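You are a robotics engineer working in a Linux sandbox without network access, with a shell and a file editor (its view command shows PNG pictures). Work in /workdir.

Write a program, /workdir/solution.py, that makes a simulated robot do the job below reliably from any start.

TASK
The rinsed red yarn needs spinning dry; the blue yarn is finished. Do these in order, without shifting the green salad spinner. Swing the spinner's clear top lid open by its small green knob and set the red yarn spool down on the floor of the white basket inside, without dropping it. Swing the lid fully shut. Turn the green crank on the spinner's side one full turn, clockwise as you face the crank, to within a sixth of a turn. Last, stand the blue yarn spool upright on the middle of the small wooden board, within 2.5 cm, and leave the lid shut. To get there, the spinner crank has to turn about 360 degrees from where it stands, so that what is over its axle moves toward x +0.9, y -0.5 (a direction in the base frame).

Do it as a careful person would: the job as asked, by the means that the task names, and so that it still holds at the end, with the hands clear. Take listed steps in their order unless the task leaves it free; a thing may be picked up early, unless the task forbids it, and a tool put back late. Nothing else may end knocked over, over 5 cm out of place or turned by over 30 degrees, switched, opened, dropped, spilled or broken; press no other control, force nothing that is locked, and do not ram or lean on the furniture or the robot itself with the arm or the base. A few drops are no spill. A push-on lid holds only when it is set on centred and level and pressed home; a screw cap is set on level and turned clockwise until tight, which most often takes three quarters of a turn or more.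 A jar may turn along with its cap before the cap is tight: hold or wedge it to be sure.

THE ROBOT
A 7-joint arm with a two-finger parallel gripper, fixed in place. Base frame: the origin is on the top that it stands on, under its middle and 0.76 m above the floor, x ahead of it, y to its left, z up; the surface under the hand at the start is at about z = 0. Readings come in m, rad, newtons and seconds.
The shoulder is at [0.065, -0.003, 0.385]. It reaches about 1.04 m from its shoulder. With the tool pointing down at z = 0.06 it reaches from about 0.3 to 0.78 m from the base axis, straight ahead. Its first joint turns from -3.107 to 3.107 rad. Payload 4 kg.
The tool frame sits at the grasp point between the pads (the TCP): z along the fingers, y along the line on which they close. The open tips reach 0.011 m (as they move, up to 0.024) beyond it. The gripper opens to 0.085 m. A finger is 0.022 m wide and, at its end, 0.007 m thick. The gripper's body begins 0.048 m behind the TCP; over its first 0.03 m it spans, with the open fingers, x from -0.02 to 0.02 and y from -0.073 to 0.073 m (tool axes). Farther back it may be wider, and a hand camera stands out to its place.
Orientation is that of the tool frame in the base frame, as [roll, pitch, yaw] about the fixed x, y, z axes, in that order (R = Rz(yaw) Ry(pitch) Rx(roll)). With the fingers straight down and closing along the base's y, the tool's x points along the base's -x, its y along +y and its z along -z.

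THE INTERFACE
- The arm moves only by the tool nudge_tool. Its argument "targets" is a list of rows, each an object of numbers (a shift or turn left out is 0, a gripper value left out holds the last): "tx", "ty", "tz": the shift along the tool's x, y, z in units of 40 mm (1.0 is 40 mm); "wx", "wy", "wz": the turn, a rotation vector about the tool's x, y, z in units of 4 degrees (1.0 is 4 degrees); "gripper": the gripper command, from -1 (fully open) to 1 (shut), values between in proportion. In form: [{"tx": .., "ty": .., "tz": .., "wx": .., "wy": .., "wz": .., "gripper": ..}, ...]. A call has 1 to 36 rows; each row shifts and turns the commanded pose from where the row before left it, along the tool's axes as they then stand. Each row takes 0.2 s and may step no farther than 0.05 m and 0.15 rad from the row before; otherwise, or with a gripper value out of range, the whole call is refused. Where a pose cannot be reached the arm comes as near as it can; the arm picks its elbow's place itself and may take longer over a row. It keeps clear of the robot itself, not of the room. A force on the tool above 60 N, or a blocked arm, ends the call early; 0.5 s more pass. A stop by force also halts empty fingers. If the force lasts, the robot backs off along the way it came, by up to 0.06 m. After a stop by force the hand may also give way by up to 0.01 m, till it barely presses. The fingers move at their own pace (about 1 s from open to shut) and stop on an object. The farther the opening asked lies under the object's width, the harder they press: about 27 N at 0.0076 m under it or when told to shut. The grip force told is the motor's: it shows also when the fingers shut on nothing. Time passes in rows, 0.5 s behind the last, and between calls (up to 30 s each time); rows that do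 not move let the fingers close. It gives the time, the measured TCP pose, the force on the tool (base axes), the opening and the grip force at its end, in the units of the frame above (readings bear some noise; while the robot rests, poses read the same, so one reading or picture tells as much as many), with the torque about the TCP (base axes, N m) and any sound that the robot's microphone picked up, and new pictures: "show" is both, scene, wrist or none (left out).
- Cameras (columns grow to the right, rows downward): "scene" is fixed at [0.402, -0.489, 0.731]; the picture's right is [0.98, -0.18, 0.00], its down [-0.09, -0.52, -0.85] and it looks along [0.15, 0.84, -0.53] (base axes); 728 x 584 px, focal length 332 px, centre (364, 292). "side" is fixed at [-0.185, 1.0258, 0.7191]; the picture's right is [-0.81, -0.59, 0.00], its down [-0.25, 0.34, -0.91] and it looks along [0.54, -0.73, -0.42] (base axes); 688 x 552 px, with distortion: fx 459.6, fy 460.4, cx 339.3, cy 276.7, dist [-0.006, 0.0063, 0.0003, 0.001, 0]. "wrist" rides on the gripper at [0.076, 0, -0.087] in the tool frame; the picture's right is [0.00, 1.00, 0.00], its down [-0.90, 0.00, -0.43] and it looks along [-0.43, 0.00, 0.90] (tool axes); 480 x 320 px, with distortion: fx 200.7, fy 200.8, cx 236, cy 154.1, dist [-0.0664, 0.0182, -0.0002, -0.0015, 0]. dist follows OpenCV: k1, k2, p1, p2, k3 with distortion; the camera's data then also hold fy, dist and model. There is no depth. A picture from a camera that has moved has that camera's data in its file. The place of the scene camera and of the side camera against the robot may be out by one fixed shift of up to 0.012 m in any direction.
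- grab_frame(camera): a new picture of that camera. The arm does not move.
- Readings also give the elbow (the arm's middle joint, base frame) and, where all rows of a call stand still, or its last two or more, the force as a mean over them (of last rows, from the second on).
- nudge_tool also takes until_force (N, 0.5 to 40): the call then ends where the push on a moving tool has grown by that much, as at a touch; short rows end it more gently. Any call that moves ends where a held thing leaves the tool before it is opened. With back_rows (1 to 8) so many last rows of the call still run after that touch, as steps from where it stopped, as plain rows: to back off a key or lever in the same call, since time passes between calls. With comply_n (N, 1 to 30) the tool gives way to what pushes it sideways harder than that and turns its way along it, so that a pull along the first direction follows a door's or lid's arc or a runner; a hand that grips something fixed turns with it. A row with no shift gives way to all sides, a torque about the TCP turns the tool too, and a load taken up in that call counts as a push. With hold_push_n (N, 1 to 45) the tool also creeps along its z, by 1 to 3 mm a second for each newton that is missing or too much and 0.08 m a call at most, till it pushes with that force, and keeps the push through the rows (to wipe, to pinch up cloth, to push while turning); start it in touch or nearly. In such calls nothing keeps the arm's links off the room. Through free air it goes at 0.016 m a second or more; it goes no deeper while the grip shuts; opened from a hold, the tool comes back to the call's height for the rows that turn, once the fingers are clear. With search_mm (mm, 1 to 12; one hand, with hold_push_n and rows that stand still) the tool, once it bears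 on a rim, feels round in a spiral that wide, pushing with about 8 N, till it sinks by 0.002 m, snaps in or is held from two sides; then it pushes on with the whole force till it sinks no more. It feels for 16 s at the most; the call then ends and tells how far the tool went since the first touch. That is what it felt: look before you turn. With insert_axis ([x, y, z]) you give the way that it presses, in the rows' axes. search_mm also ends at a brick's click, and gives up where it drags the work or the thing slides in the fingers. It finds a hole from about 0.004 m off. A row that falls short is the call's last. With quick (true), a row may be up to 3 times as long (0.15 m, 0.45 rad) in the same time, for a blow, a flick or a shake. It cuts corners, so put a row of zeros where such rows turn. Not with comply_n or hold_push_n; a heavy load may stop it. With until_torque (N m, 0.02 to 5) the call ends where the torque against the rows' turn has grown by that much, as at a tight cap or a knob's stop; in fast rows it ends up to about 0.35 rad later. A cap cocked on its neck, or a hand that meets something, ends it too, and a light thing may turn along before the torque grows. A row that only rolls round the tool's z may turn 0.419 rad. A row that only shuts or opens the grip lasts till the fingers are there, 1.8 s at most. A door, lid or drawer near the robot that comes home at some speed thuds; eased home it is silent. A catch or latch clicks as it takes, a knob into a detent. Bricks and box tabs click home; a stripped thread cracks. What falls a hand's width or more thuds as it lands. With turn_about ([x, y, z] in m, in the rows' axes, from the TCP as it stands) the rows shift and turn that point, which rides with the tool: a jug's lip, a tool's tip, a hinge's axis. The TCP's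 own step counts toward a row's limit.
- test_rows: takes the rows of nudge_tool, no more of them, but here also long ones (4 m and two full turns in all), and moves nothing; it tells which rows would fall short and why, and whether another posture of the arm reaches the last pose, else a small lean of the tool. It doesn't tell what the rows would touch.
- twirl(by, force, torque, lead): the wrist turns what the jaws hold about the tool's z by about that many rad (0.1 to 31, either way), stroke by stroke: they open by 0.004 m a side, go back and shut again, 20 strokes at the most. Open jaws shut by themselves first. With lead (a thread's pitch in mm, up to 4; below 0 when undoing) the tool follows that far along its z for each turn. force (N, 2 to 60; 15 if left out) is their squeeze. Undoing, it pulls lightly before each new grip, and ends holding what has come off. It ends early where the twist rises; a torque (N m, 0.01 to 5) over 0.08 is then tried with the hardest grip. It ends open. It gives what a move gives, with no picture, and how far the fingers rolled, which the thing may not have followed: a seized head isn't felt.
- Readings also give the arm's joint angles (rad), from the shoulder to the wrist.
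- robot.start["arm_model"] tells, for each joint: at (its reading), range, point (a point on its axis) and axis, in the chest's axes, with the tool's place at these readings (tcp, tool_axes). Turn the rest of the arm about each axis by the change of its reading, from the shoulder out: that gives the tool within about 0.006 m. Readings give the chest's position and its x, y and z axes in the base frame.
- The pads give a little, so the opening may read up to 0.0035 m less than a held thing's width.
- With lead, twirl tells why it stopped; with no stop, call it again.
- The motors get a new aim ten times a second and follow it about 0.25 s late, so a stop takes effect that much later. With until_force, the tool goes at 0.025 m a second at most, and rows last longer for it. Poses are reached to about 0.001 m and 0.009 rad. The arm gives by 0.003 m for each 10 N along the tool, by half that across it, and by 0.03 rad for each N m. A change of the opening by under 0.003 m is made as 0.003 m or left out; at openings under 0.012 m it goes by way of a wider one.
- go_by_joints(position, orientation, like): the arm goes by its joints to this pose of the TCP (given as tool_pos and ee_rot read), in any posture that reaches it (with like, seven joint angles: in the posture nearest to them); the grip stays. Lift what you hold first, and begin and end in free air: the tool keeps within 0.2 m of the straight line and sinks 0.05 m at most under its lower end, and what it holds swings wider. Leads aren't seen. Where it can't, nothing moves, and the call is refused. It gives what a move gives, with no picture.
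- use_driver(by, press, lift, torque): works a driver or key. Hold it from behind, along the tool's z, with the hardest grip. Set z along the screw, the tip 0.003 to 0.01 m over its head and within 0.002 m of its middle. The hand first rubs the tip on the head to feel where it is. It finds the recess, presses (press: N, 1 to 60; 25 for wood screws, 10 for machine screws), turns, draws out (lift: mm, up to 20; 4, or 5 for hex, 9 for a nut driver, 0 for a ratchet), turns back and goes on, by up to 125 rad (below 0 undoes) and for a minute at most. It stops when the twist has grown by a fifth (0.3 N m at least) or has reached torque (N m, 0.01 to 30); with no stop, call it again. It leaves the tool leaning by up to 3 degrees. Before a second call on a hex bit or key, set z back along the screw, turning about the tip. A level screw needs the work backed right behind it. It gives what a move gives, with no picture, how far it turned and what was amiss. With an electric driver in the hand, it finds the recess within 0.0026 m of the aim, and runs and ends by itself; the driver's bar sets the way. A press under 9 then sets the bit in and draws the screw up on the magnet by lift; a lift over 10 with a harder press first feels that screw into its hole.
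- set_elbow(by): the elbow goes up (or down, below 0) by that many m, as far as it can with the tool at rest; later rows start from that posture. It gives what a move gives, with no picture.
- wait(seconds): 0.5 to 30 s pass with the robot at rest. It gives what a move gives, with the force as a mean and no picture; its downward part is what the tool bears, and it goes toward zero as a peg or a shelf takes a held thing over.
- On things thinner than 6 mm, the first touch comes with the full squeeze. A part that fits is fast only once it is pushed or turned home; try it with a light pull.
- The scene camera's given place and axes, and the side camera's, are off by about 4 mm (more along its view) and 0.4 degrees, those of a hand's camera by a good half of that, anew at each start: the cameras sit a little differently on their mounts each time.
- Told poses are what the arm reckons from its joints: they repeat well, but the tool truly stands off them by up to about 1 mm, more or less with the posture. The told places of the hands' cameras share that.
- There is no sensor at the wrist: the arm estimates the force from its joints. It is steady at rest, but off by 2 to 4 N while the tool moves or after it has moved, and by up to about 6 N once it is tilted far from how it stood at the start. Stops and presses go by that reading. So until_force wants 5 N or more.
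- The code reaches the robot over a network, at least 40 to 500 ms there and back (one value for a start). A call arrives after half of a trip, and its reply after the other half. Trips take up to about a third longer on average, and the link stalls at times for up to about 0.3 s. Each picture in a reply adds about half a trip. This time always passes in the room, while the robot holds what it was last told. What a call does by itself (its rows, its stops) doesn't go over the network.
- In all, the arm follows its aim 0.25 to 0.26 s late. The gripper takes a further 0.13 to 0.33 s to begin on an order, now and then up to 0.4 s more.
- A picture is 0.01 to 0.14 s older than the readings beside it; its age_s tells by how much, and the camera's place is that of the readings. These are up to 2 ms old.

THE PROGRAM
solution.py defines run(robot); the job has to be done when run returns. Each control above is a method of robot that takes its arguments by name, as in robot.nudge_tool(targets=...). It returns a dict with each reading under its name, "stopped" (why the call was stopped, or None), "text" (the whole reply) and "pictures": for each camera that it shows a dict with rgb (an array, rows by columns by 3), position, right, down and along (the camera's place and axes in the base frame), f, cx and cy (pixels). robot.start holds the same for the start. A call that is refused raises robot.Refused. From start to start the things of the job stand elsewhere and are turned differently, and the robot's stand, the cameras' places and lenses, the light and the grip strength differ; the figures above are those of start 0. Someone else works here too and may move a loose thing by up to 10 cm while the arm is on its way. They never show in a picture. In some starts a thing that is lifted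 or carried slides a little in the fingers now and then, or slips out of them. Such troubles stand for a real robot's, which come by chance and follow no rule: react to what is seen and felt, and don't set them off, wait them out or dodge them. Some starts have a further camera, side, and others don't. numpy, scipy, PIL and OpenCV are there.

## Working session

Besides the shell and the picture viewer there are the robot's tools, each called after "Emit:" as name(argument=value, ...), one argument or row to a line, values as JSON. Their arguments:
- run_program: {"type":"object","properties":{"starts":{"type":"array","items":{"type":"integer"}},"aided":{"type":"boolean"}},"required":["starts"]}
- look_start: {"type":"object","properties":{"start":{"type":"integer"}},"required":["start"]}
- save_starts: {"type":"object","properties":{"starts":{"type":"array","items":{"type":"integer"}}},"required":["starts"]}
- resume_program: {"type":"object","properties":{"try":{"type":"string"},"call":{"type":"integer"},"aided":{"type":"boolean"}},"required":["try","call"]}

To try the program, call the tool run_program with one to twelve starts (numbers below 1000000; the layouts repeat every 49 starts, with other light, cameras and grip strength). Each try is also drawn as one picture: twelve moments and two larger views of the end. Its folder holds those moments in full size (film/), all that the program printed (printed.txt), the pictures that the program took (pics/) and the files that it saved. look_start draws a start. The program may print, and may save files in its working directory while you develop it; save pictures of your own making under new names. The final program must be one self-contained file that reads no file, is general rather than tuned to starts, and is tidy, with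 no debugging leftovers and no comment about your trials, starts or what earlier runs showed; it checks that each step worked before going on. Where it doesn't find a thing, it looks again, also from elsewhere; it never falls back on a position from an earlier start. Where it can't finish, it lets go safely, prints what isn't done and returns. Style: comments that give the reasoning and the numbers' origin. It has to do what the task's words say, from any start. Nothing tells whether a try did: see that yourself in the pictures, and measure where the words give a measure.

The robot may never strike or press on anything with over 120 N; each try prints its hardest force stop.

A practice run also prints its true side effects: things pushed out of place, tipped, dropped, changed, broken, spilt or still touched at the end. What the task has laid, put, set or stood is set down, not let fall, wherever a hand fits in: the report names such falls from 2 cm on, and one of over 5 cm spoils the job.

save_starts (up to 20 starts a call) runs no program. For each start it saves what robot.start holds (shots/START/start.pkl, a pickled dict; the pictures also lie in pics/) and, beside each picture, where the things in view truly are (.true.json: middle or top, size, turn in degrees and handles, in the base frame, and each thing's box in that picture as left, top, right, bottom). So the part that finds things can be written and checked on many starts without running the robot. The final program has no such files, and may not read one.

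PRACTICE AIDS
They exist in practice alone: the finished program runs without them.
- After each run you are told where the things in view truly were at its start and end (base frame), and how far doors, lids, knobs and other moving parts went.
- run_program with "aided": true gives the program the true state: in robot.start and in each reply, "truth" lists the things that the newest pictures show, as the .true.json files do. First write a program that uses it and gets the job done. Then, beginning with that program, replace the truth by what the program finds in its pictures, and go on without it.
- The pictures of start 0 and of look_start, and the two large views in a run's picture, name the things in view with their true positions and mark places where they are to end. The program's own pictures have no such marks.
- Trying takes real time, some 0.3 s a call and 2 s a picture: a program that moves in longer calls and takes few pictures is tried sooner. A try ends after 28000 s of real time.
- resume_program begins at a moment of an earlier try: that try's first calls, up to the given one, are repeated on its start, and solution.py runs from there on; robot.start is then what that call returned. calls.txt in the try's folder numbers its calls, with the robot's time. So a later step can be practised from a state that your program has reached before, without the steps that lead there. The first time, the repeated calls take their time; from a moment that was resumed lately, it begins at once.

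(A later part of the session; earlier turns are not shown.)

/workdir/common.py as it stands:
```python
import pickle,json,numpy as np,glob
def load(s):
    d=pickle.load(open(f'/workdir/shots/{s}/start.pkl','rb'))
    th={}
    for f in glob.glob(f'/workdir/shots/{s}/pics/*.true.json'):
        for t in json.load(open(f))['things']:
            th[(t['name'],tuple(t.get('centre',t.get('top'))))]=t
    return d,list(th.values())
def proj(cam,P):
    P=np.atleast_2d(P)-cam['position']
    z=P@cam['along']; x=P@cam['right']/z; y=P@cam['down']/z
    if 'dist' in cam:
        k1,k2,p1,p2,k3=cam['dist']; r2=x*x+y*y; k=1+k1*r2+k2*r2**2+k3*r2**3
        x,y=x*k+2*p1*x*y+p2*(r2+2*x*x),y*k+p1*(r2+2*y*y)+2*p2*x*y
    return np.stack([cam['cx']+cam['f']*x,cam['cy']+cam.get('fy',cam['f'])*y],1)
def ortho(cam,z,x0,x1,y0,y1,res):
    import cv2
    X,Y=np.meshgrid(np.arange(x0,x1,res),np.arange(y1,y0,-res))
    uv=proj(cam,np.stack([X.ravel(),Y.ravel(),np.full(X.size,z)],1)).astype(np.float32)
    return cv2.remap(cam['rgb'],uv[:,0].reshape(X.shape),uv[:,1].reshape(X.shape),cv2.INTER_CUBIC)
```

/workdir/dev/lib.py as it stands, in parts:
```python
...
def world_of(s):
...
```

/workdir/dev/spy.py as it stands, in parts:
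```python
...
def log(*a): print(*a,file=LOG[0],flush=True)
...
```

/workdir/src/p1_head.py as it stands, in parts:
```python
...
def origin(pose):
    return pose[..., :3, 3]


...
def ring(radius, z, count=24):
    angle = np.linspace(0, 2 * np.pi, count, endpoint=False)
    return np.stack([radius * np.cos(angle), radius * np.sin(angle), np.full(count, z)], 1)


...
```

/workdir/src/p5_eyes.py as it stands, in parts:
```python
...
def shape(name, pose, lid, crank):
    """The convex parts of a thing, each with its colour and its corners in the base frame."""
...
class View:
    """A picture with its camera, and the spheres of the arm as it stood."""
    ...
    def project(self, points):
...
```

Emit:
run_program(
  starts=[30063,30065,30066,30067,30070,30071,30072,30073,30074,30077,30078,30079],
)

```text
start 30063: the program ran to its end; ended at 404 s after 193 calls; force stops 0; side effects: none; picture: runs/040_start30063/film.png
truly, at the start (base frame, m): spinner lid middle [0.657, 0.297, 0.246], turned to -0.0 degrees (shut 0.0, open 95.0); yarn spool middle [0.769, 0.051, 0.045], turned 132.0 degrees; spinner crank middle [0.483, 0.285, 0.045], turned to -0.0 degrees (shut 0.0, open 360.0); yarn spool middle [0.386, -0.02, 0.045], turned -26.0 degrees; breakfast board middle [0.719, -0.273, 0.006], turned 158.0 degrees
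truly, at the end (base frame, m): spinner lid middle [0.659, 0.297, 0.246], turned to -0.0 degrees (shut 0.0, open 95.0); yarn spool middle [0.665, 0.293, 0.164], turned 36.0 degrees; spinner basket top [0.659, 0.294, 0.119], turned -174.0 degrees; spinner crank middle [0.485, 0.285, 0.045], turned to 360.5 degrees (shut 0.0, open 360.0); yarn spool middle [0.716, -0.273, 0.057], turned -165.0 degrees; breakfast board middle [0.719, -0.273, 0.006], turned 158.0 degrees
truly, parts that move: spinner lid turns from 0 (shut) to 95 (open) degrees: -0 at the start, -0 to 92.3 on the way, -0 at the end; spinner crank turns from 0 (shut) to 360 (open) degrees: -0 at the start, -0.1 to 360.6 on the way, 360.5 at the end; spinner basket turns from 0 (shut) to 360 (open) degrees: -0 at the start, -0.2 to 2163.3 on the way, 2163 at the end; spinner basket turns from 0 (shut) to 360 (open) degrees: -0 at the start, -0.4 to -0 on the way, -0.2 at the end; spinner basket turns from 0 (shut) to 360 (open) degrees: 709 at the start, 707.2 to 709 on the way, 707.2 at the end; spinner basket turns from 0 (shut) to 360 (open) degrees: 1027 at the start, 1027 to 1052.6 on the way, 1052.6 at the end; spinner basket turns from 0 (shut) to 360 (open) degrees: 2163 at the start, 2163 to 2163 on the way, 2163 at the end
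All done.

start 30065: the program ran to its end; ended at 485 s after 215 calls; force stops 0; side effects: none; picture: runs/040_start30065/film.png
truly, at the start (base frame, m): spinner lid middle [0.52, 0.06, 0.246], turned to -0.0 degrees (shut 0.0, open 95.0); yarn spool middle [0.412, 0.307, 0.045], turned -135.0 degrees; spinner basket top [0.522, 0.062, 0.119], turned -43.0 degrees; spinner crank middle [0.649, -0.057, 0.045], turned to -0.0 degrees (shut 0.0, open 360.0); yarn spool middle [0.699, 0.167, 0.045], turned 146.0 degrees; breakfast board middle [0.541, 0.61, 0.006], turned 8.0 degrees
truly, at the end (base frame, m): spinner lid middle [0.521, 0.056, 0.246], turned to -0.0 degrees (shut 0.0, open 95.0); yarn spool middle [0.521, 0.057, 0.164], turned -92.0 degrees; spinner crank middle [0.65, -0.061, 0.045], turned to 360.3 degrees (shut 0.0, open 360.0); yarn spool middle [0.538, 0.609, 0.057], turned -128.0 degrees; breakfast board middle [0.541, 0.61, 0.006], turned 8.0 degrees
truly, parts that move: spinner lid turns from 0 (shut) to 95 (open) degrees: -0 at the start, -0 to 93 on the way, -0 at the end; spinner crank turns from 0 (shut) to 360 (open) degrees: -0 at the start, -0 to 360.3 on the way, 360.3 at the end; spinner basket turns from 0 (shut) to 360 (open) degrees: -0 at the start, -0 to -0 on the way, -0 at the end; spinner basket turns from 0 (shut) to 360 (open) degrees: -0 at the start, -0 to 2161.5 on the way, 2161.5 at the end; spinner basket turns from 0 (shut) to 360 (open) degrees: 0 at the start, 0 to 0 on the way, -0 at the end; spinner basket turns from 0 (shut) to 360 (open) degrees: -0 at the start, -0 to -0 on the way, -0 at the end; spinner basket turns from 0 (shut) to 360 (open) degrees: -0 at the start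, -0 to 2.8 on the way, 2.8 at the end; spinner basket turns from 0 (shut) to 360 (open) degrees: 330.9 at the start, 330.9 to 355.1 on the way, 350.1 at the end
All done.

start 30066: the program ran to its end; ended at 963 s after 424 calls; force stops 0; side effects: none; picture: runs/040_start30066/film.png
truly, at the start (base frame, m): spinner lid middle [0.337, 0.392, 0.246], turned to -0.0 degrees (shut 0.0, open 95.0); yarn spool middle [0.078, 0.564, 0.045], turned -125.0 degrees; spinner basket top [0.339, 0.394, 0.119], turned -61.0 degrees; spinner crank middle [0.423, 0.241, 0.045], turned to -0.0 degrees (shut 0.0, open 360.0); yarn spool middle [0.443, 0.667, 0.045], turned 25.0 degrees; breakfast board middle [-0.021, 0.784, 0.006], turned -92.0 degrees
truly, at the end (base frame, m): spinner lid middle [0.339, 0.39, 0.246], turned to -0.0 degrees (shut 0.0, open 95.0); yarn spool middle [0.341, 0.392, 0.164], turned 138.0 degrees; spinner crank middle [0.426, 0.239, 0.045], turned to 361.2 degrees (shut 0.0, open 360.0); yarn spool middle [0.443, 0.667, 0.045], turned 25.0 degrees; breakfast board middle [-0.021, 0.784, 0.006], turned -92.0 degrees
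truly, parts that move: spinner lid turns from 0 (shut) to 95 (open) degrees: -0 at the start, -0 to 92.4 on the way, -0 at the end; spinner crank turns from 0 (shut) to 360 (open) degrees: -0 at the start, -0 to 361.2 on the way, 361.2 at the end; spinner basket turns from 0 (shut) to 360 (open) degrees: -0 at the start, -0 to -0 on the way, 0 at the end; spinner basket turns from 0 (shut) to 360 (open) degrees: -0 at the start, -0 to 2167.4 on the way, 2167.4 at the end; spinner basket turns from 0 (shut) to 360 (open) degrees: 0 at the start, 0 to 0 on the way, 0 at the end; spinner basket turns from 0 (shut) to 360 (open) degrees: 0 at the start, 0 to 0.4 on the way, 0.2 at the end; spinner basket turns from 0 (shut) to 360 (open) degrees: 0.2 at the start, 0.2 to 0.2 on the way, 0.2 at the end; spinner basket turns from 0 (shut) to 360 (open) degrees: 0.2 at the start, 0.2 to 2 on the way, 2 at the end
Trying to stand the blue spool on the board: the blue spool is nowhere to be seen.
Trying to stand the blue spool on the board: the blue spool is nowhere to be seen.
Trying to stand the blue spool on the board: the blue spool is nowhere to be seen.
Trying to stand the blue spool on the board: the blue spool is nowhere to be seen.
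Trying to stand the blue spool on the board: the blue spool is nowhere to be seen.
Not done: stand the blue spool on the board.

start 30067: the program ran to its end; ended at 385 s after 183 calls; force stops 0; side effects: none; picture: runs/040_start30067/film.png
truly, at the start (base frame, m): spinner lid middle [0.413, 0.122, 0.246], turned to -0.0 degrees (shut 0.0, open 95.0); yarn spool middle [0.494, 0.447, 0.045], turned -14.0 degrees; spinner basket top [0.412, 0.124, 0.119], turned 37.0 degrees; spinner crank middle [0.551, 0.23, 0.045], turned to -0.0 degrees (shut 0.0, open 360.0); yarn spool middle [0.762, 0.348, 0.045], turned 63.0 degrees; breakfast board middle [0.508, 0.631, 0.006], turned -47.0 degrees
truly, at the end (base frame, m): spinner lid middle [0.414, 0.123, 0.246], turned to -0.0 degrees (shut 0.0, open 95.0); yarn spool middle [0.415, 0.125, 0.164], turned -141.0 degrees; spinner crank middle [0.551, 0.23, 0.045], turned to 361.9 degrees (shut 0.0, open 360.0); yarn spool middle [0.509, 0.631, 0.057], turned 147.0 degrees; breakfast board middle [0.508, 0.631, 0.006], turned -47.0 degrees
truly, parts that move: spinner lid turns from 0 (shut) to 95 (open) degrees: -0 at the start, -0 to 92.5 on the way, -0 at the end; spinner crank turns from 0 (shut) to 360 (open) degrees: -0 at the start, -0 to 361.9 on the way, 361.9 at the end; spinner basket turns from 0 (shut) to 360 (open) degrees: -0 at the start, -0 to -0 on the way, -0 at the end; spinner basket turns from 0 (shut) to 360 (open) degrees: -0 at the start, -0.3 to 2171.6 on the way, 2171.6 at the end; spinner basket turns from 0 (shut) to 360 (open) degrees: 0 at the start, -0.3 to 0 on the way, -0.3 at the end
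All done.

start 30070: the program ran to its end; ended at 422 s after 195 calls; force stops 0; side effects: none; picture: runs/040_start30070/film.png
truly, at the start (base frame, m): spinner lid middle [0.308, 0.203, 0.246], turned to -0.0 degrees (shut 0.0, open 95.0); yarn spool middle [0.607, 0.091, 0.045], turned 42.0 degrees; spinner basket top [0.306, 0.202, 0.119], turned 106.0 degrees; spinner crank middle [0.258, 0.37, 0.045], turned to -0.0 degrees (shut 0.0, open 360.0); yarn spool middle [0.531, -0.146, 0.045], turned -151.0 degrees; breakfast board middle [0.826, 0.078, 0.006], turned 96.0 degrees
truly, at the end (base frame, m): spinner lid middle [0.305, 0.2, 0.246], turned to -0.0 degrees (shut 0.0, open 95.0); yarn spool middle [0.301, 0.196, 0.164], turned 80.0 degrees; spinner crank middle [0.244, 0.364, 0.045], turned to 351.3 degrees (shut 0.0, open 360.0); yarn spool middle [0.828, 0.078, 0.057], turned 131.0 degrees; breakfast board middle [0.826, 0.078, 0.006], turned 96.0 degrees
truly, parts that move: spinner lid turns from 0 (shut) to 95 (open) degrees: -0 at the start, -0 to 92 on the way, -0 at the end; spinner crank turns from 0 (shut) to 360 (open) degrees: -0 at the start, -0.8 to 351.3 on the way, 351.3 at the end; spinner basket turns from 0 (shut) to 360 (open) degrees: -0 at the start, -0 to -0 on the way, -0 at the end; spinner basket turns from 0 (shut) to 360 (open) degrees: -0 at the start, -4.8 to 2107.6 on the way, 2107.6 at the end; spinner basket turns from 0 (shut) to 360 (open) degrees: 0 at the start, 0 to 0.2 on the way, 0.1 at the end; spinner basket turns from 0 (shut) to 360 (open) degrees: 1421.3 at the start, 1421.3 to 1421.3 on the way, 1421.3 at the end; spinner basket turns from 0 (shut) to 360 (open)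 degrees: 1417.5 at the start, 1417.5 to 1783.1 on the way, 1783.1 at the end; spinner basket turns from 0 (shut) to 360 (open) degrees: 1768.4 at the start, 1768.4 to 1768.4 on the way, 1768.4 at the end
All done.

start 30071: the program ran to its end; ended at 406 s after 183 calls; force stops 0; side effects: none; picture: runs/040_start30071/film.png
truly, at the start (base frame, m): spinner lid middle [0.458, 0.031, 0.246], turned to -0.0 degrees (shut 0.0, open 95.0); yarn spool middle [0.695, 0.13, 0.045], turned -17.0 degrees; spinner basket top [0.457, 0.034, 0.119], turned 17.0 degrees; spinner crank middle [0.624, 0.085, 0.045], turned to -0.0 degrees (shut 0.0, open 360.0); yarn spool middle [0.749, -0.169, 0.045], turned 163.0 degrees; breakfast board middle [0.715, 0.28, 0.006], turned 178.0 degrees
truly, at the end (base frame, m): spinner lid middle [0.457, 0.031, 0.246], turned to -0.0 degrees (shut 0.0, open 95.0); yarn spool middle [0.457, 0.033, 0.164], turned -7.0 degrees; spinner basket top [0.457, 0.033, 0.119], turned 28.0 degrees; spinner crank middle [0.624, 0.082, 0.045], turned to 361.9 degrees (shut 0.0, open 360.0); yarn spool middle [0.716, 0.284, 0.057], turned -154.0 degrees; breakfast board middle [0.715, 0.28, 0.006], turned 178.0 degrees; spinner basket middle [0.457, 0.033, 0.146], turned to 2171.5 degrees (shut 0.0, open 360.0); salad spinner middle [0.458, 0.036, 0.125], turned 17.0 degrees
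truly, parts that move: spinner lid turns from 0 (shut) to 95 (open) degrees: -0 at the start, -0 to 91.9 on the way, -0 at the end; spinner crank turns from 0 (shut) to 360 (open) degrees: -0 at the start, -0 to 362 on the way, 361.9 at the end; spinner basket turns from 0 (shut) to 360 (open) degrees: -0 at the start, -0 to -0 on the way, -0 at the end; spinner basket turns from 0 (shut) to 360 (open) degrees: 0 at the start, 0 to 0.2 on the way, 0.2 at the end; spinner basket turns from 0 (shut) to 360 (open) degrees: 0.2 at the start, 0.2 to 0.2 on the way, 0.2 at the end; spinner basket turns from 0 (shut) to 360 (open) degrees: 0.2 at the start, 0.2 to 0.2 on the way, 0.2 at the end; spinner basket turns from 0 (shut) to 360 (open) degrees: 0.2 at the start, 0.2 to 1.9 on the way, 1.9 at the end; spinner basket turns from 0 (shut) to 360 (open) degrees: 341.6 at the start, 341.6 to 2172.1 on the way, 2171.5 at the end
All done.

start 30072: the program ran to its end; ended at 383 s after 182 calls; force stops 0; side effects: none; picture: runs/040_start30072/film.png
truly, at the start (base frame, m): spinner lid middle [0.396, 0.166, 0.246], turned to -0.0 degrees (shut 0.0, open 95.0); yarn spool middle [0.697, 0.13, 0.045], turned -60.0 degrees; spinner basket top [0.394, 0.165, 0.119], turned 123.0 degrees; spinner crank middle [0.299, 0.311, 0.045], turned to -0.0 degrees (shut 0.0, open 360.0); yarn spool middle [0.507, -0.114, 0.045], turned -170.0 degrees; breakfast board middle [0.846, -0.079, 0.006], turned -43.0 degrees; spinner basket middle [0.394, 0.165, 0.146], turned to -0.0 degrees (shut 0.0, open 360.0)
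truly, at the end (base frame, m): spinner lid middle [0.396, 0.166, 0.246], turned to -0.0 degrees (shut 0.0, open 95.0); yarn spool middle [0.386, 0.176, 0.164], turned 14.0 degrees; spinner basket top [0.394, 0.165, 0.119], turned 130.0 degrees; spinner crank middle [0.303, 0.314, 0.045], turned to 361.3 degrees (shut 0.0, open 360.0); yarn spool middle [0.845, -0.078, 0.057], turned 27.0 degrees; breakfast board middle [0.846, -0.079, 0.006], turned -43.0 degrees
truly, parts that move: spinner lid turns from 0 (shut) to 95 (open) degrees: -0 at the start, -0 to 92.3 on the way, -0 at the end; spinner crank turns from 0 (shut) to 360 (open) degrees: -0 at the start, -1.5 to 361.3 on the way, 361.3 at the end; spinner basket turns from 0 (shut) to 360 (open) degrees: -0 at the start, -0 to 2168 on the way, 2168 at the end; spinner basket turns from 0 (shut) to 360 (open) degrees: -0 at the start, -8.9 to 2168 on the way, 2168 at the end; spinner basket turns from 0 (shut) to 360 (open) degrees: 0.2 at the start, 0.2 to 370.3 on the way, 370.3 at the end; spinner basket turns from 0 (shut) to 360 (open) degrees: 367.5 at the start, 367.5 to 1812.5 on the way, 1811.4 at the end; spinner basket turns from 0 (shut) to 360 (open) degrees: 698.3 at the start, 698.3 to 721.1 on the way, 721.1 at the end; spinner basket turns from 0 (shut) to 360 (open) degrees: 1029 at the start, 1029 to 1432.5 on the way, 1432.5 at the end
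All done.

start 30073: the program ran to its end; ended at 431 s after 195 calls; force stops 0; side effects: none; picture: runs/040_start30073/film.png
truly, at the start (base frame, m): spinner lid middle [0.287, 0.231, 0.246], turned to -0.0 degrees (shut 0.0, open 95.0); yarn spool middle [0.613, 0.149, 0.045], turned -59.0 degrees; spinner basket top [0.284, 0.23, 0.119], turned 111.0 degrees; spinner crank middle [0.221, 0.393, 0.045], turned to -0.0 degrees (shut 0.0, open 360.0); yarn spool middle [0.429, -0.064, 0.045], turned -53.0 degrees; breakfast board middle [0.767, 0.171, 0.006], turned -143.0 degrees
truly, at the end (base frame, m): spinner lid middle [0.289, 0.232, 0.246], turned to -0.0 degrees (shut 0.0, open 95.0); yarn spool middle [0.289, 0.232, 0.164], turned 25.0 degrees; spinner basket top [0.287, 0.231, 0.119], turned 114.0 degrees; spinner crank middle [0.222, 0.393, 0.045], turned to 360.4 degrees (shut 0.0, open 360.0); yarn spool middle [0.765, 0.172, 0.057], turned -131.0 degrees; breakfast board middle [0.767, 0.171, 0.006], turned -143.0 degrees
truly, parts that move: spinner lid turns from 0 (shut) to 95 (open) degrees: -0 at the start, -0 to 92 on the way, -0 at the end; spinner crank turns from 0 (shut) to 360 (open) degrees: -0 at the start, -0 to 360.4 on the way, 360.4 at the end; spinner basket turns from 0 (shut) to 360 (open) degrees: -0 at the start, -0 to -0 on the way, 0 at the end; spinner basket turns from 0 (shut) to 360 (open) degrees: 0 at the start, 0 to 0.1 on the way, 0.1 at the end; spinner basket turns from 0 (shut) to 360 (open) degrees: 0.1 at the start, 0.1 to 0.1 on the way, 0.1 at the end; spinner basket turns from 0 (shut) to 360 (open) degrees: 0.1 at the start, 0.1 to 5.2 on the way, 5.2 at the end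; spinner basket turns from 0 (shut) to 360 (open) degrees: 325.3 at the start, 325.3 to 348.2 on the way, 347.2 at the end; spinner basket turns from 0 (shut) to 360 (open) degrees: 665.3 at the start, 665.3 to 2162.2 on the way, 2162.2 at the end
All done.

start 30074: the program ran to its end; ended at 456 s after 200 calls; force stops 0; side effects: none; picture: runs/040_start30074/film.png
truly, at the start (base frame, m): spinner lid middle [0.367, 0.693, 0.246], turned to -0.0 degrees (shut 0.0, open 95.0); yarn spool middle [0.632, 0.369, 0.045], turned 80.0 degrees; spinner basket top [0.369, 0.691, 0.119], turned -133.0 degrees; spinner crank middle [0.25, 0.564, 0.045], turned to -0.0 degrees (shut 0.0, open 360.0); yarn spool middle [0.317, 0.348, 0.045], turned 29.0 degrees; breakfast board middle [0.618, 0.243, 0.006], turned 79.0 degrees
truly, at the end (base frame, m): spinner lid middle [0.363, 0.697, 0.246], turned to -0.0 degrees (shut 0.0, open 95.0); yarn spool middle [0.361, 0.692, 0.164], turned 62.0 degrees; spinner basket top [0.365, 0.695, 0.119], turned -122.0 degrees; spinner crank middle [0.245, 0.569, 0.045], turned to 361.8 degrees (shut 0.0, open 360.0); yarn spool middle [0.617, 0.241, 0.057], turned -87.0 degrees; breakfast board middle [0.618, 0.243, 0.006], turned 79.0 degrees
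truly, parts that move: spinner lid turns from 0 (shut) to 95 (open) degrees: -0 at the start, -0 to 93.1 on the way, -0 at the end; spinner crank turns from 0 (shut) to 360 (open) degrees: -0 at the start, -0 to 361.8 on the way, 361.8 at the end; spinner basket turns from 0 (shut) to 360 (open) degrees: -0 at the start, -0 to -0 on the way, -0 at the end; spinner basket turns from 0 (shut) to 360 (open) degrees: -0 at the start, -0.2 to -0 on the way, -0.2 at the end; spinner basket turns from 0 (shut) to 360 (open) degrees: -0.2 at the start, -0.2 to -0.2 on the way, -0.2 at the end; spinner basket turns from 0 (shut) to 360 (open) degrees: -0.2 at the start, -0.2 to 2170.7 on the way, 2170.7 at the end; spinner basket turns from 0 (shut) to 360 (open) degrees: 691.3 at the start, 691.3 to 1449.5 on the way, 1449.5 at the end
All done.

start 30077: the program ran to its end; ended at 477 s after 211 calls; force stops 0; side effects: none; picture: runs/040_start30077/film.png
truly, at the start (base frame, m): spinner lid middle [0.377, 0.385, 0.546], turned to -0.0 degrees (shut 0.0, open 95.0); yarn spool middle [0.663, 0.215, 0.345], turned -179.0 degrees; spinner basket top [0.378, 0.382, 0.419], turned -171.0 degrees; spinner crank middle [0.206, 0.354, 0.345], turned to -0.0 degrees (shut 0.0, open 360.0); yarn spool middle [0.558, 0.005, 0.345], turned -167.0 degrees; breakfast board middle [0.779, 0.059, 0.306], turned 147.0 degrees; spinner basket middle [0.378, 0.382, 0.446], turned to -0.0 degrees (shut 0.0, open 360.0); salad spinner middle [0.376, 0.379, 0.425], turned -171.0 degrees
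truly, at the end (base frame, m): spinner lid middle [0.376, 0.385, 0.546], turned to -0.0 degrees (shut 0.0, open 95.0); yarn spool middle [0.395, 0.389, 0.464], turned 132.0 degrees; spinner crank middle [0.205, 0.354, 0.345], turned to 362.2 degrees (shut 0.0, open 360.0); yarn spool middle [0.777, 0.057, 0.357], turned 176.0 degrees; breakfast board middle [0.779, 0.059, 0.306], turned 147.0 degrees
truly, parts that move: spinner lid turns from 0 (shut) to 95 (open) degrees: -0 at the start, -0 to 92 on the way, -0 at the end; spinner crank turns from 0 (shut) to 360 (open) degrees: -0 at the start, -0 to 362.2 on the way, 362.2 at the end; spinner basket turns from 0 (shut) to 360 (open) degrees: -0 at the start, -0.1 to -0 on the way, -0.1 at the end; spinner basket turns from 0 (shut) to 360 (open) degrees: -0 at the start, -0.1 to -0 on the way, -0.1 at the end; spinner basket turns from 0 (shut) to 360 (open) degrees: -0 at the start, -0.1 to -0 on the way, -0.1 at the end; spinner basket turns from 0 (shut) to 360 (open) degrees: -0.1 at the start, -0.1 to -0.1 on the way, -0.1 at the end; spinner basket turns from 0 (shut) to 360 (open) degrees: -0.1 at the start, -0.1 to 2173 on the way, 2173 at the end; spinner basket turns from 0 (shut) to 360 (open) degrees: 1611 at the start, 1611 to 1626.7 on the way, 1626.7 at the end
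All done.

start 30078: the program ran to its end; ended at 423 s after 184 calls; force stops 0; side effects: none; picture: runs/040_start30078/film.png
truly, at the start (base frame, m): spinner lid middle [0.435, -0.026, 0.246], turned to -0.0 degrees (shut 0.0, open 95.0); yarn spool middle [0.788, 0.045, 0.045], turned -44.0 degrees; spinner basket top [0.432, -0.028, 0.119], turned 117.0 degrees; spinner crank middle [0.352, 0.127, 0.045], turned to -0.0 degrees (shut 0.0, open 360.0); yarn spool middle [0.643, -0.302, 0.045], turned 98.0 degrees; breakfast board middle [0.751, -0.13, 0.006], turned -135.0 degrees
truly, at the end (base frame, m): spinner lid middle [0.434, -0.029, 0.246], turned to -0.0 degrees (shut 0.0, open 95.0); yarn spool middle [0.426, -0.049, 0.164], turned -130.0 degrees; spinner basket top [0.431, -0.03, 0.119], turned 109.0 degrees; spinner crank middle [0.355, 0.126, 0.045], turned to 358.9 degrees (shut 0.0, open 360.0); yarn spool middle [0.753, -0.132, 0.057], turned -167.0 degrees; breakfast board middle [0.751, -0.13, 0.006], turned -135.0 degrees; spinner basket middle [0.431, -0.03, 0.146], turned to 2153.5 degrees (shut 0.0, open 360.0); salad spinner middle [0.428, -0.029, 0.125], turned 116.0 degrees
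truly, parts that move: spinner lid turns from 0 (shut) to 95 (open) degrees: -0 at the start, -0 to 91.2 on the way, -0 at the end; spinner crank turns from 0 (shut) to 360 (open) degrees: -0 at the start, -0 to 358.9 on the way, 358.9 at the end; spinner basket turns from 0 (shut) to 360 (open) degrees: -0 at the start, -0 to -0 on the way, -0 at the end; spinner basket turns from 0 (shut) to 360 (open) degrees: -0.1 at the start, -0.1 to -0.1 on the way, -0.1 at the end; spinner basket turns from 0 (shut) to 360 (open) degrees: -0.1 at the start, -0.1 to -0.1 on the way, -0.1 at the end; spinner basket turns from 0 (shut) to 360 (open) degrees: -0.1 at the start, -0.1 to 0.6 on the way, 0.6 at the end; spinner basket turns from 0 (shut) to 360 (open) degrees: 0.6 at the start, 0.6 to 0.6 on the way, 0.6 at the end; spinner basket turns from 0 (shut) to 360 (open) degrees: 0.6 at the start, 0.6 to 5.8 on the way, 5.8 at the end
All done.

start 30079: the program ran to its end; ended at 391 s after 181 calls; force stops 0; side effects: none; picture: runs/040_start30079/film.png
truly, at the start (base frame, m): spinner lid middle [0.475, 0.234, 0.246], turned to -0.0 degrees (shut 0.0, open 95.0); yarn spool middle [0.688, -0.083, 0.045], turned -73.0 degrees; spinner basket top [0.473, 0.232, 0.119], turned 134.0 degrees; spinner crank middle [0.352, 0.358, 0.045], turned to -0.0 degrees (shut 0.0, open 360.0); yarn spool middle [0.344, -0.152, 0.045], turned 35.0 degrees; breakfast board middle [0.629, -0.372, 0.006], turned 96.0 degrees; spinner basket middle [0.473, 0.232, 0.146], turned to -0.0 degrees (shut 0.0, open 360.0)
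truly, at the end (base frame, m): spinner lid middle [0.474, 0.233, 0.246], turned to -0.0 degrees (shut 0.0, open 95.0); yarn spool middle [0.472, 0.235, 0.164], turned -58.0 degrees; spinner crank middle [0.352, 0.357, 0.045], turned to 361.2 degrees (shut 0.0, open 360.0); yarn spool middle [0.628, -0.371, 0.057], turned 179.0 degrees; breakfast board middle [0.629, -0.372, 0.006], turned 96.0 degrees
truly, parts that move: spinner lid turns from 0 (shut) to 95 (open) degrees: -0 at the start, -0 to 91.9 on the way, -0 at the end; spinner crank turns from 0 (shut) to 360 (open) degrees: -0 at the start, -0 to 361.4 on the way, 361.2 at the end; spinner basket turns from 0 (shut) to 360 (open) degrees: -0 at the start, -0 to 0.1 on the way, 0.1 at the end; spinner basket turns from 0 (shut) to 360 (open) degrees: 0.1 at the start, 0.1 to 0.1 on the way, 0.1 at the end; spinner basket turns from 0 (shut) to 360 (open) degrees: 0.1 at the start, 0.1 to 2168.3 on the way, 2167.4 at the end; spinner basket turns from 0 (shut) to 360 (open) degrees: 358.6 at the start, 358.5 to 711.6 on the way, 711.6 at the end
All done.
```

```bash
cd /workdir; grep -n "blue spool" runs/040_start30066/log.txt | cut -c1-150 | head -70; python - <<'E'
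from PIL import Image, ImageDraw
import glob
fs=sorted(glob.glob('runs/040_start30066/pics/*_wrist.png'))[1:17]
W=Image.new('RGB',(480*4,320*4))
for i,f in enumerate(fs):
    im=Image.open(f).convert('RGB'); ImageDraw.Draw(im).text((4,4),f[-13:],fill=(255,255,0))
    W.paste(im,(480*(i%4),320*(i//4)))
W.save('/tmp/m30066.png')
E
```

```text
5:   fit blue spool NO 2 [0.002  0.7501 0.048 ] yaw -26.6 tilt 90 d 2.7  to 5/15 fo 0/0 ya 0/38 
27:   fit blue spool NO 10 [0.4483 0.6745 0.0421] yaw 93.3 tilt 0 d 4.6  to 23/27 fo 5/5 ya 1/18 
34:   fit blue spool NO 2 [0.4386 0.6788 0.0421] yaw 157.9 tilt 0 d 8.4  to 14/16 fo 0/0 ya 0/7 
44:   fit blue spool NO 2 [-0.2309  0.1174  0.0271] yaw -72.2 tilt 90 d 16.7  to 0/14 fo 4/21 ya 0/38 
54:   fit blue spool NO 2 [0.889  0.5057 0.0271] yaw -38.3 tilt 90 d 0.1  to 3/26 fo 1/6 ya 0/35 
61:   fit blue spool NO 2 [0.4902 0.8166 0.0271] yaw 178.0 tilt 90 d 0.0  to 0/5 fo 0/11 ya 0/29 
70:   fit blue spool NO 2 [0.0752 0.5647 0.0421] yaw -27.6 tilt 0 d 19.8  to 21/21 fo 1/1 ya 0/32 
82:   fit blue spool NO 2 [-0.1724  0.3141  0.0421] yaw -173.1 tilt 0 d 11.2  to 14/43 fo 0/9 ya 0/37 
88:   fit blue spool NO 2 [-0.1902  0.2146  0.0271] yaw 30.3 tilt 90 d 12.3  to 8/25 fo 0/19 ya 0/61 
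100:   fit blue spool NO 2 [0.3324 0.6789 0.0271] yaw -146.6 tilt 90 d 4.2  to 2/23 fo 0/0 ya 0/19 
111:   fit blue spool NO 2 [0.029  0.7436 0.0391] yaw 24.3 tilt 90 d 11.7  to 14/47 fo 1/11 ya 0/73 
118:   fit blue spool NO 2 [-0.0166  0.7393  0.0391] yaw -153.4 tilt 90 d 11.0  to 4/32 fo 0/2 ya 0/39 
128:   fit blue spool NO 2 [0.4442 0.674  0.0421] yaw 101.0 tilt 0 d 8.7  to 24/25 fo 0/0 ya 0/12 
139:   fit blue spool NO 2 [-0.2656  0.1674  0.0421] yaw -18.4 tilt 0 d 5.4  to 6/41 fo 0/16 ya 0/49 
145:   fit blue spool NO 2 [-0.3275  0.5868  0.0421] yaw 176.5 tilt 0 d 4.5  to 5/12 fo 0/0 ya 0/14 
154:   fit blue spool NO 2 [0.0828 0.7411 0.0271] yaw -147.5 tilt 90 d 4.2  to 0/7 fo 3/23 ya 0/51 
161:   fit blue spool OK 2 [0.4429 0.6698 0.0421] yaw -179.8 tilt 0 d 9.4  to 38/43 fo 0/0 ya 0/7 
165:   fit blue spool OK 2 [0.4431 0.6704 0.0421] yaw -148.2 tilt 0 d 7.2  to 35/35 fo 0/0 ya 0/3 
174:   fit blue spool NO 2 [-0.1928  0.2117  0.0271] yaw 41.4 tilt 90 d 7.5  to 11/40 fo 0/20 ya 0/43 
182:   fit blue spool NO 2 [0.4614 0.6415 0.0421] yaw 180.0 tilt 0 d 1.1  to 0/12 fo 0/5 ya 13/35 
195:   fit blue spool NO 2 [0.441  0.9204 0.0271] yaw 3.7 tilt 90 d 0.9  to 5/5 fo 0/0 ya 1/9 
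207:   fit blue spool NO 2 [0.4821 0.7863 0.0421] yaw -110.7 tilt 0 d 0.3  to 0/12 fo 0/5 ya 5/26 
221:   fit blue spool NO 2 [0.4655 0.7473 0.0271] yaw 179.4 tilt 90 d 5.1  to 0/5 fo 0/9 ya 6/29 
227:   fit blue spool NO 2 [0.4569 0.7461 0.0271] yaw 109.6 tilt 90 d 0.0  to 0/0 fo 0/7 ya 0/6 
241:   fit blue spool NO 2 [0.4388 0.6658 0.0421] yaw 55.6 tilt 0 d 5.7  to 1/15 fo 1/2 ya 10/26 
254:   fit blue spool NO 2 [0.4409 0.6454 0.0421] yaw -20.7 tilt 0 d 3.6  to 1/16 fo 2/4 ya 13/32 
263:   fit blue spool NO 2 [0.4258 0.817  0.0271] yaw -2.8 tilt 90 d 9.4  to 4/14 fo 0/0 ya 0/18 
271:   fit blue spool NO 2 [0.0866 0.7674 0.0271] yaw -152.9 tilt 90 d 1.4  to 4/14 fo 0/6 ya 3/72 
278:   fit blue spool OK 2 [0.4403 0.6813 0.0421] yaw -93.4 tilt 0 d 16.0  to 16/16 fo 0/0 ya 0/7 
284:   fit blue spool NO 2 [0.0984 0.748  0.0271] yaw -165.1 tilt 90 d 3.0  to 1/6 fo 4/17 ya 0/40 
293:   fit blue spool NO 2 [0.3547 0.302  0.1461] yaw -172.6 tilt 90 d 3.5  to 7/16 fo 1/5 ya 0/29 
298:   fit blue spool NO 2 [0.4985 0.8176 0.0271] yaw -179.9 tilt 90 d 3.7  to 1/4 fo 0/11 ya 0/30 
309:   fit blue spool NO 2 [0.2563 0.9696 0.0271] yaw 3.6 tilt 90 d 0.0  to 0/0 fo 0/1 ya 0/7 
319:   fit blue spool NO 2 [0.0831 0.7598 0.0271] yaw -163.0 tilt 90 d 2.6  to 6/11 fo 0/38 ya 3/82 
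325:   fit blue spool OK 2 [0.44   0.6811 0.0421] yaw -178.4 tilt 0 d 17.8  to 16/16 fo 0/0 ya 0/8 
331:   fit blue spool NO 2 [0.0203 0.7285 0.0271] yaw 16.1 tilt 90 d 5.5  to 4/15 fo 0/6 ya 0/38 
340:   fit blue spool NO 2 [0.3551 0.3004 0.1461] yaw -173.2 tilt 90 d 7.2  to 8/16 fo 0/3 ya 0/31 
346:   fit blue spool NO 2 [0.4188 0.8176 0.0271] yaw -15.4 tilt 90 d 0.8  to 2/12 fo 0/0 ya 0/9 
356:   fit blue spool NO 2 [0.3444 0.9671 0.0271] yaw 169.1 tilt 90 d 0.0  to 0/9 fo 0/2 ya 0/21 
366:   fit blue spool NO 2 [0.0884 0.7492 0.0271] yaw -165.9 tilt 90 d 11.6  to 4/5 fo 0/12 ya 5/67 
373:   fit blue spool OK 2 [0.4406 0.6802 0.0421] yaw 93.5 tilt 0 d 17.0  to 16/16 fo 0/0 ya 0/8 
383:   fit blue spool NO 2 [0.0955 0.7506 0.0271] yaw -164.0 tilt 90 d 0.3  to 0/6 fo 0/17 ya 0/39 
395:   fit blue spool NO 2 [0.3581 0.2974 0.1461] yaw -173.1 tilt 90 d 9.0  to 8/16 fo 0/1 ya 0/31 
400:   fit blue spool NO 2 [0.5088 0.7916 0.0271] yaw 177.3 tilt 90 d 5.1  to 1/4 fo 0/12 ya 0/32 
407:   fit blue spool NO 2 [-0.567   0.9311  0.0421] yaw -92.9 tilt 0 d 0.0  to 0/0 fo 0/0 ya 0/0 
416:   fit blue spool NO 2 [0.0285 0.7524 0.0391] yaw -162.8 tilt 90 d 11.5  to 1/9 fo 20/50 ya 0/71 
423:   fit blue spool OK 2 [0.4414 0.6827 0.0421] yaw 86.7 tilt 0 d 26.5  to 15/16 fo 0/0 ya 0/9 
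433:   fit blue spool NO 2 [0.098  0.7495 0.0271] yaw -164.9 tilt 90 d 1.9  to 0/3 fo 2/16 ya 0/41 
443:   fit blue spool NO 2 [0.9608 0.4739 0.0271] yaw 148.2 tilt 90 d 2.3  to 2/17 fo 0/15 ya 0/39 
449:   fit blue spool NO 2 [0.5034 0.8207 0.0271] yaw 177.4 tilt 90 d 3.3  to 0/5 fo 0/12 ya 0/30 
456:   fit blue spool NO 2 [0.008  0.7324 0.0271] yaw 15.5 tilt 90 d 0.0  to 0/4 fo 0/5 ya 0/22 
464:   fit blue spool NO 2 [0.0822 0.8022 0.0271] yaw -107.2 tilt 90 d 5.2  to 6/37 fo 1/16 ya 5/69 
471:   fit blue spool OK 2 [0.4402 0.6819 0.0421] yaw 157.0 tilt 0 d 24.0  to 16/16 fo 0/0 ya 0/8 
478:   fit blue spool NO 2 [0.0208 0.7319 0.0271] yaw 15.5 tilt 90 d 3.6  to 3/15 fo 0/6 ya 0/38 
487:   fit blue spool NO 2 [0.3556 0.2972 0.1461] yaw -173.2 tilt 90 d 6.5  to 8/18 fo 1/4 ya 0/31 
493:   fit blue spool NO 2 [0.4167 0.8162 0.0271] yaw -2.3 tilt 90 d 3.5  to 2/12 fo 0/1 ya 0/13 
502:   fit blue spool NO 2 [ 0.971  -0.2582  0.0271] yaw -111.3 tilt 90 d 0.0  to 0/2 fo 0/0 ya 0/17 
```

View /tmp/m30066.png

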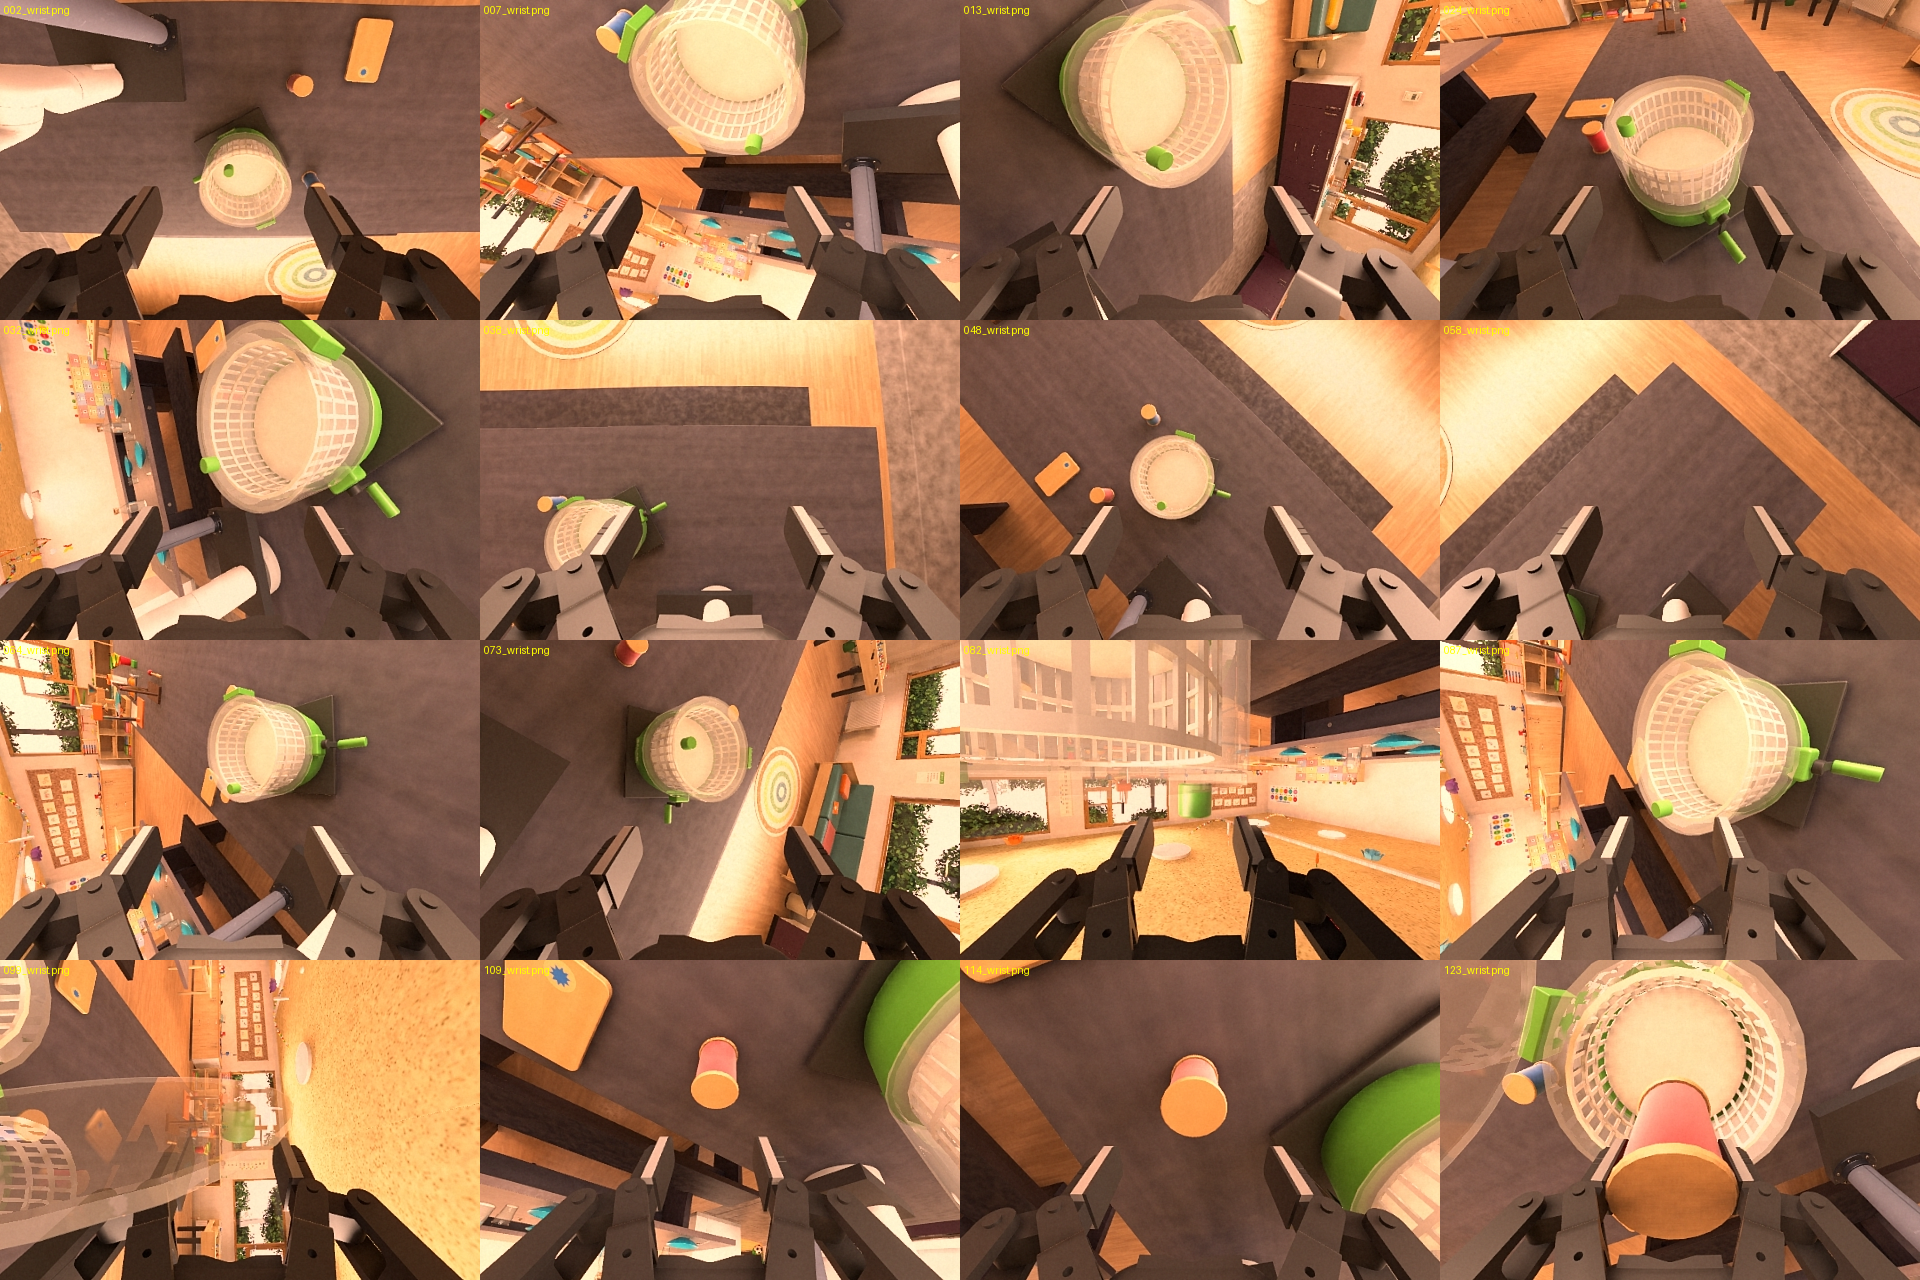

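```bash
cd /workdir/dev && ls ../shots | wc -l; ls -d ../runs/*_start* | wc -l; cat > t_cast.py <<'E'
from lib import *
import json,os
from PIL import Image
def dark(rgb,lo,hi):
    p=rgb[::4,::4].reshape(-1,3).astype(float)+1; v=p.sum(1); a,b=np.percentile(v,[lo,hi]); p=p[(v>=a)&(v<=b)]
    return np.median(p/p.mean(1,keepdims=True),0)
rows=[]; seen=set(); W={}
for d in sorted(glob.glob('../runs/*_start*')):
    s=int(d.split('start')[1].split('_')[0])
    if s in seen or s%49==48 or not os.path.exists(d+'/pics/000_wrist.json'): continue
    seen.add(s)
    if s%49 not in W: W[s%49]=world_of(s%49)[1]
    w=W[s%49]
    for cam in ('wrist','scene','side'):
        f=f'{d}/pics/000_{cam}'
        if not os.path.exists(f+'.png'): continue
        pic=json.load(open(f+'.json')); pic['rgb']=np.array(Image.open(f+'.png').convert('RGB'))
        v=View(cam,pic,np.zeros((0,4)))
        pts=np.vstack([origin(w.things[n])*[1,1,0]+ring(.1,w.table,12) for n in ('red spool','blue spool','board')])
        u=v.project(pts).round().astype(int); H,Wd,_=pic['rgb'].shape; u=u[(u>=0).all(1)&(u[:,0]<Wd)&(u[:,1]<H)]
        if len(u)<15: continue
        p=cv2.blur(pic['rgb'],(3,3))[u[:,1],u[:,0]].astype(float)+1; p=p[p.sum(1).argsort()[:len(p)*2//3]]
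        t=np.median(p/p.mean(1,keepdims=True),0)
        rows.append((s,cam,np.median(p,0),t,[dark(pic['rgb'],*k) for k in ((0,100),(0,50),(5,35),(0,25),(10,30))]))
for cam in ('wrist','scene','side'):
    R=[r for r in rows if r[1]==cam]; T=np.array([r[3] for r in R]); E=np.array([r[4] for r in R])
    rb=np.log(T[:,0]/T[:,2]); g=np.log(T[:,1]**2/T[:,0]/T[:,2])/2
    print(cam,len(R),'log r/b pct',np.percentile(rb,[0,5,25,50,75,95,100]),'green',np.percentile(g,[0,5,50,95,100]),'level',np.percentile([r[2].mean() for r in R],[0,50,100]))
    for k in range(E.shape[1]):
        e=np.log(E[:,k,0]/E[:,k,2])-rb; eg=np.log(E[:,k,1]**2/E[:,k,0]/E[:,k,2])/2-g; print('   est',k,np.percentile(e,[0,5,50,95,100]),np.percentile(eg,[0,50,100]))
    print('   warmest',[(R[i][0],R[i][2].astype(int).tolist()) for i in rb.argsort()[-5:]],'coolest',[(R[i][0],R[i][2].astype(int).tolist()) for i in rb.argsort()[:4]])
E
python t_cast.py
```

```text
48
256
wrist 199 log r/b pct [-0.122 -0.094 -0.008  0.047  0.102  0.217  0.585] green [-0.094 -0.067 -0.036 -0.002  0.036] level [ 54.     83.833 134.667]
   est 0 [-0.24  -0.086 -0.02   0.077  0.132] [-0.055  0.015  0.058]
   est 1 [-0.235 -0.072 -0.004  0.075  0.119] [-0.059  0.014  0.045]
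   est 2 [-0.224 -0.07   0.006  0.102  0.145] [-0.054  0.02   0.052]
   est 3 [-0.199 -0.061  0.027  0.152  0.228] [-0.048  0.025  0.063]
   est 4 [-0.225 -0.091  0.004  0.101  0.145] [-0.047  0.023  0.054]
   warmest [(10400, [87, 71, 67]), (931016, [86, 83, 72]), (491490, [93, 78, 68]), (91548, [91, 80, 77]), (30066, [109, 74, 60])] coolest [(10550, [66, 68, 74]), (30037, [84, 83, 93]), (3, [94, 94, 103]), (490011, [73, 73, 83])]
scene 199 log r/b pct [-0.336 -0.104 -0.009  0.046  0.103  0.204  0.376] green [-0.11  -0.066 -0.035 -0.005  0.01 ] level [ 44.833  64.5   125.667]
   est 0 [-0.096 -0.029  0.055  0.205  0.379] [-0.009  0.038  0.092]
   est 1 [-0.142 -0.074 -0.001  0.16   0.244] [-0.035  0.007  0.078]
   est 2 [-0.16  -0.085  0.004  0.141  0.297] [-0.027  0.008  0.079]
   est 3 [-0.122 -0.065  0.037  0.195  0.302] [-0.056  0.01   0.08 ]
   est 4 [-0.163 -0.093  0.004  0.125  0.422] [-0.035  0.01   0.075]
   warmest [(30067, [84, 72, 65]), (30065, [74, 66, 62]), (316158, [58, 49, 46]), (30061, [58, 51, 47]), (14, [57, 42, 39])] coolest [(542588, [69, 83, 99]), (12, [57, 61, 69]), (30053, [55, 56, 61]), (490011, [80, 81, 91])]
side 199 log r/b pct [-0.149 -0.109 -0.016  0.029  0.094  0.187  0.275] green [-0.081 -0.064 -0.036 -0.004  0.017] level [ 48.167  67.167 122.833]
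   est 0 [-0.051 -0.018  0.054  0.139  0.229] [-0.002  0.036  0.083]
   est 1 [-0.109 -0.055  0.027  0.176  0.323] [-0.046  0.006  0.127]
   est 2 [-0.092 -0.062  0.054  0.195  0.319] [-0.064  0.007  0.166]
   est 3 [-0.093 -0.046  0.125  0.263  0.316] [-0.191 -0.005  0.195]
   est 4 [-0.106 -0.06   0.05   0.206  0.305] [-0.063  0.011  0.159]
   warmest [(5470, [67, 57, 54]), (10900, [73, 63, 59]), (30065, [73, 62, 58]), (507076, [59, 50, 45]), (19626, [69, 58, 51])] coolest [(30041, [96, 94, 105]), (771953, [57, 60, 68]), (6, [51, 52, 57]), (233981, [48, 49, 54])]
```

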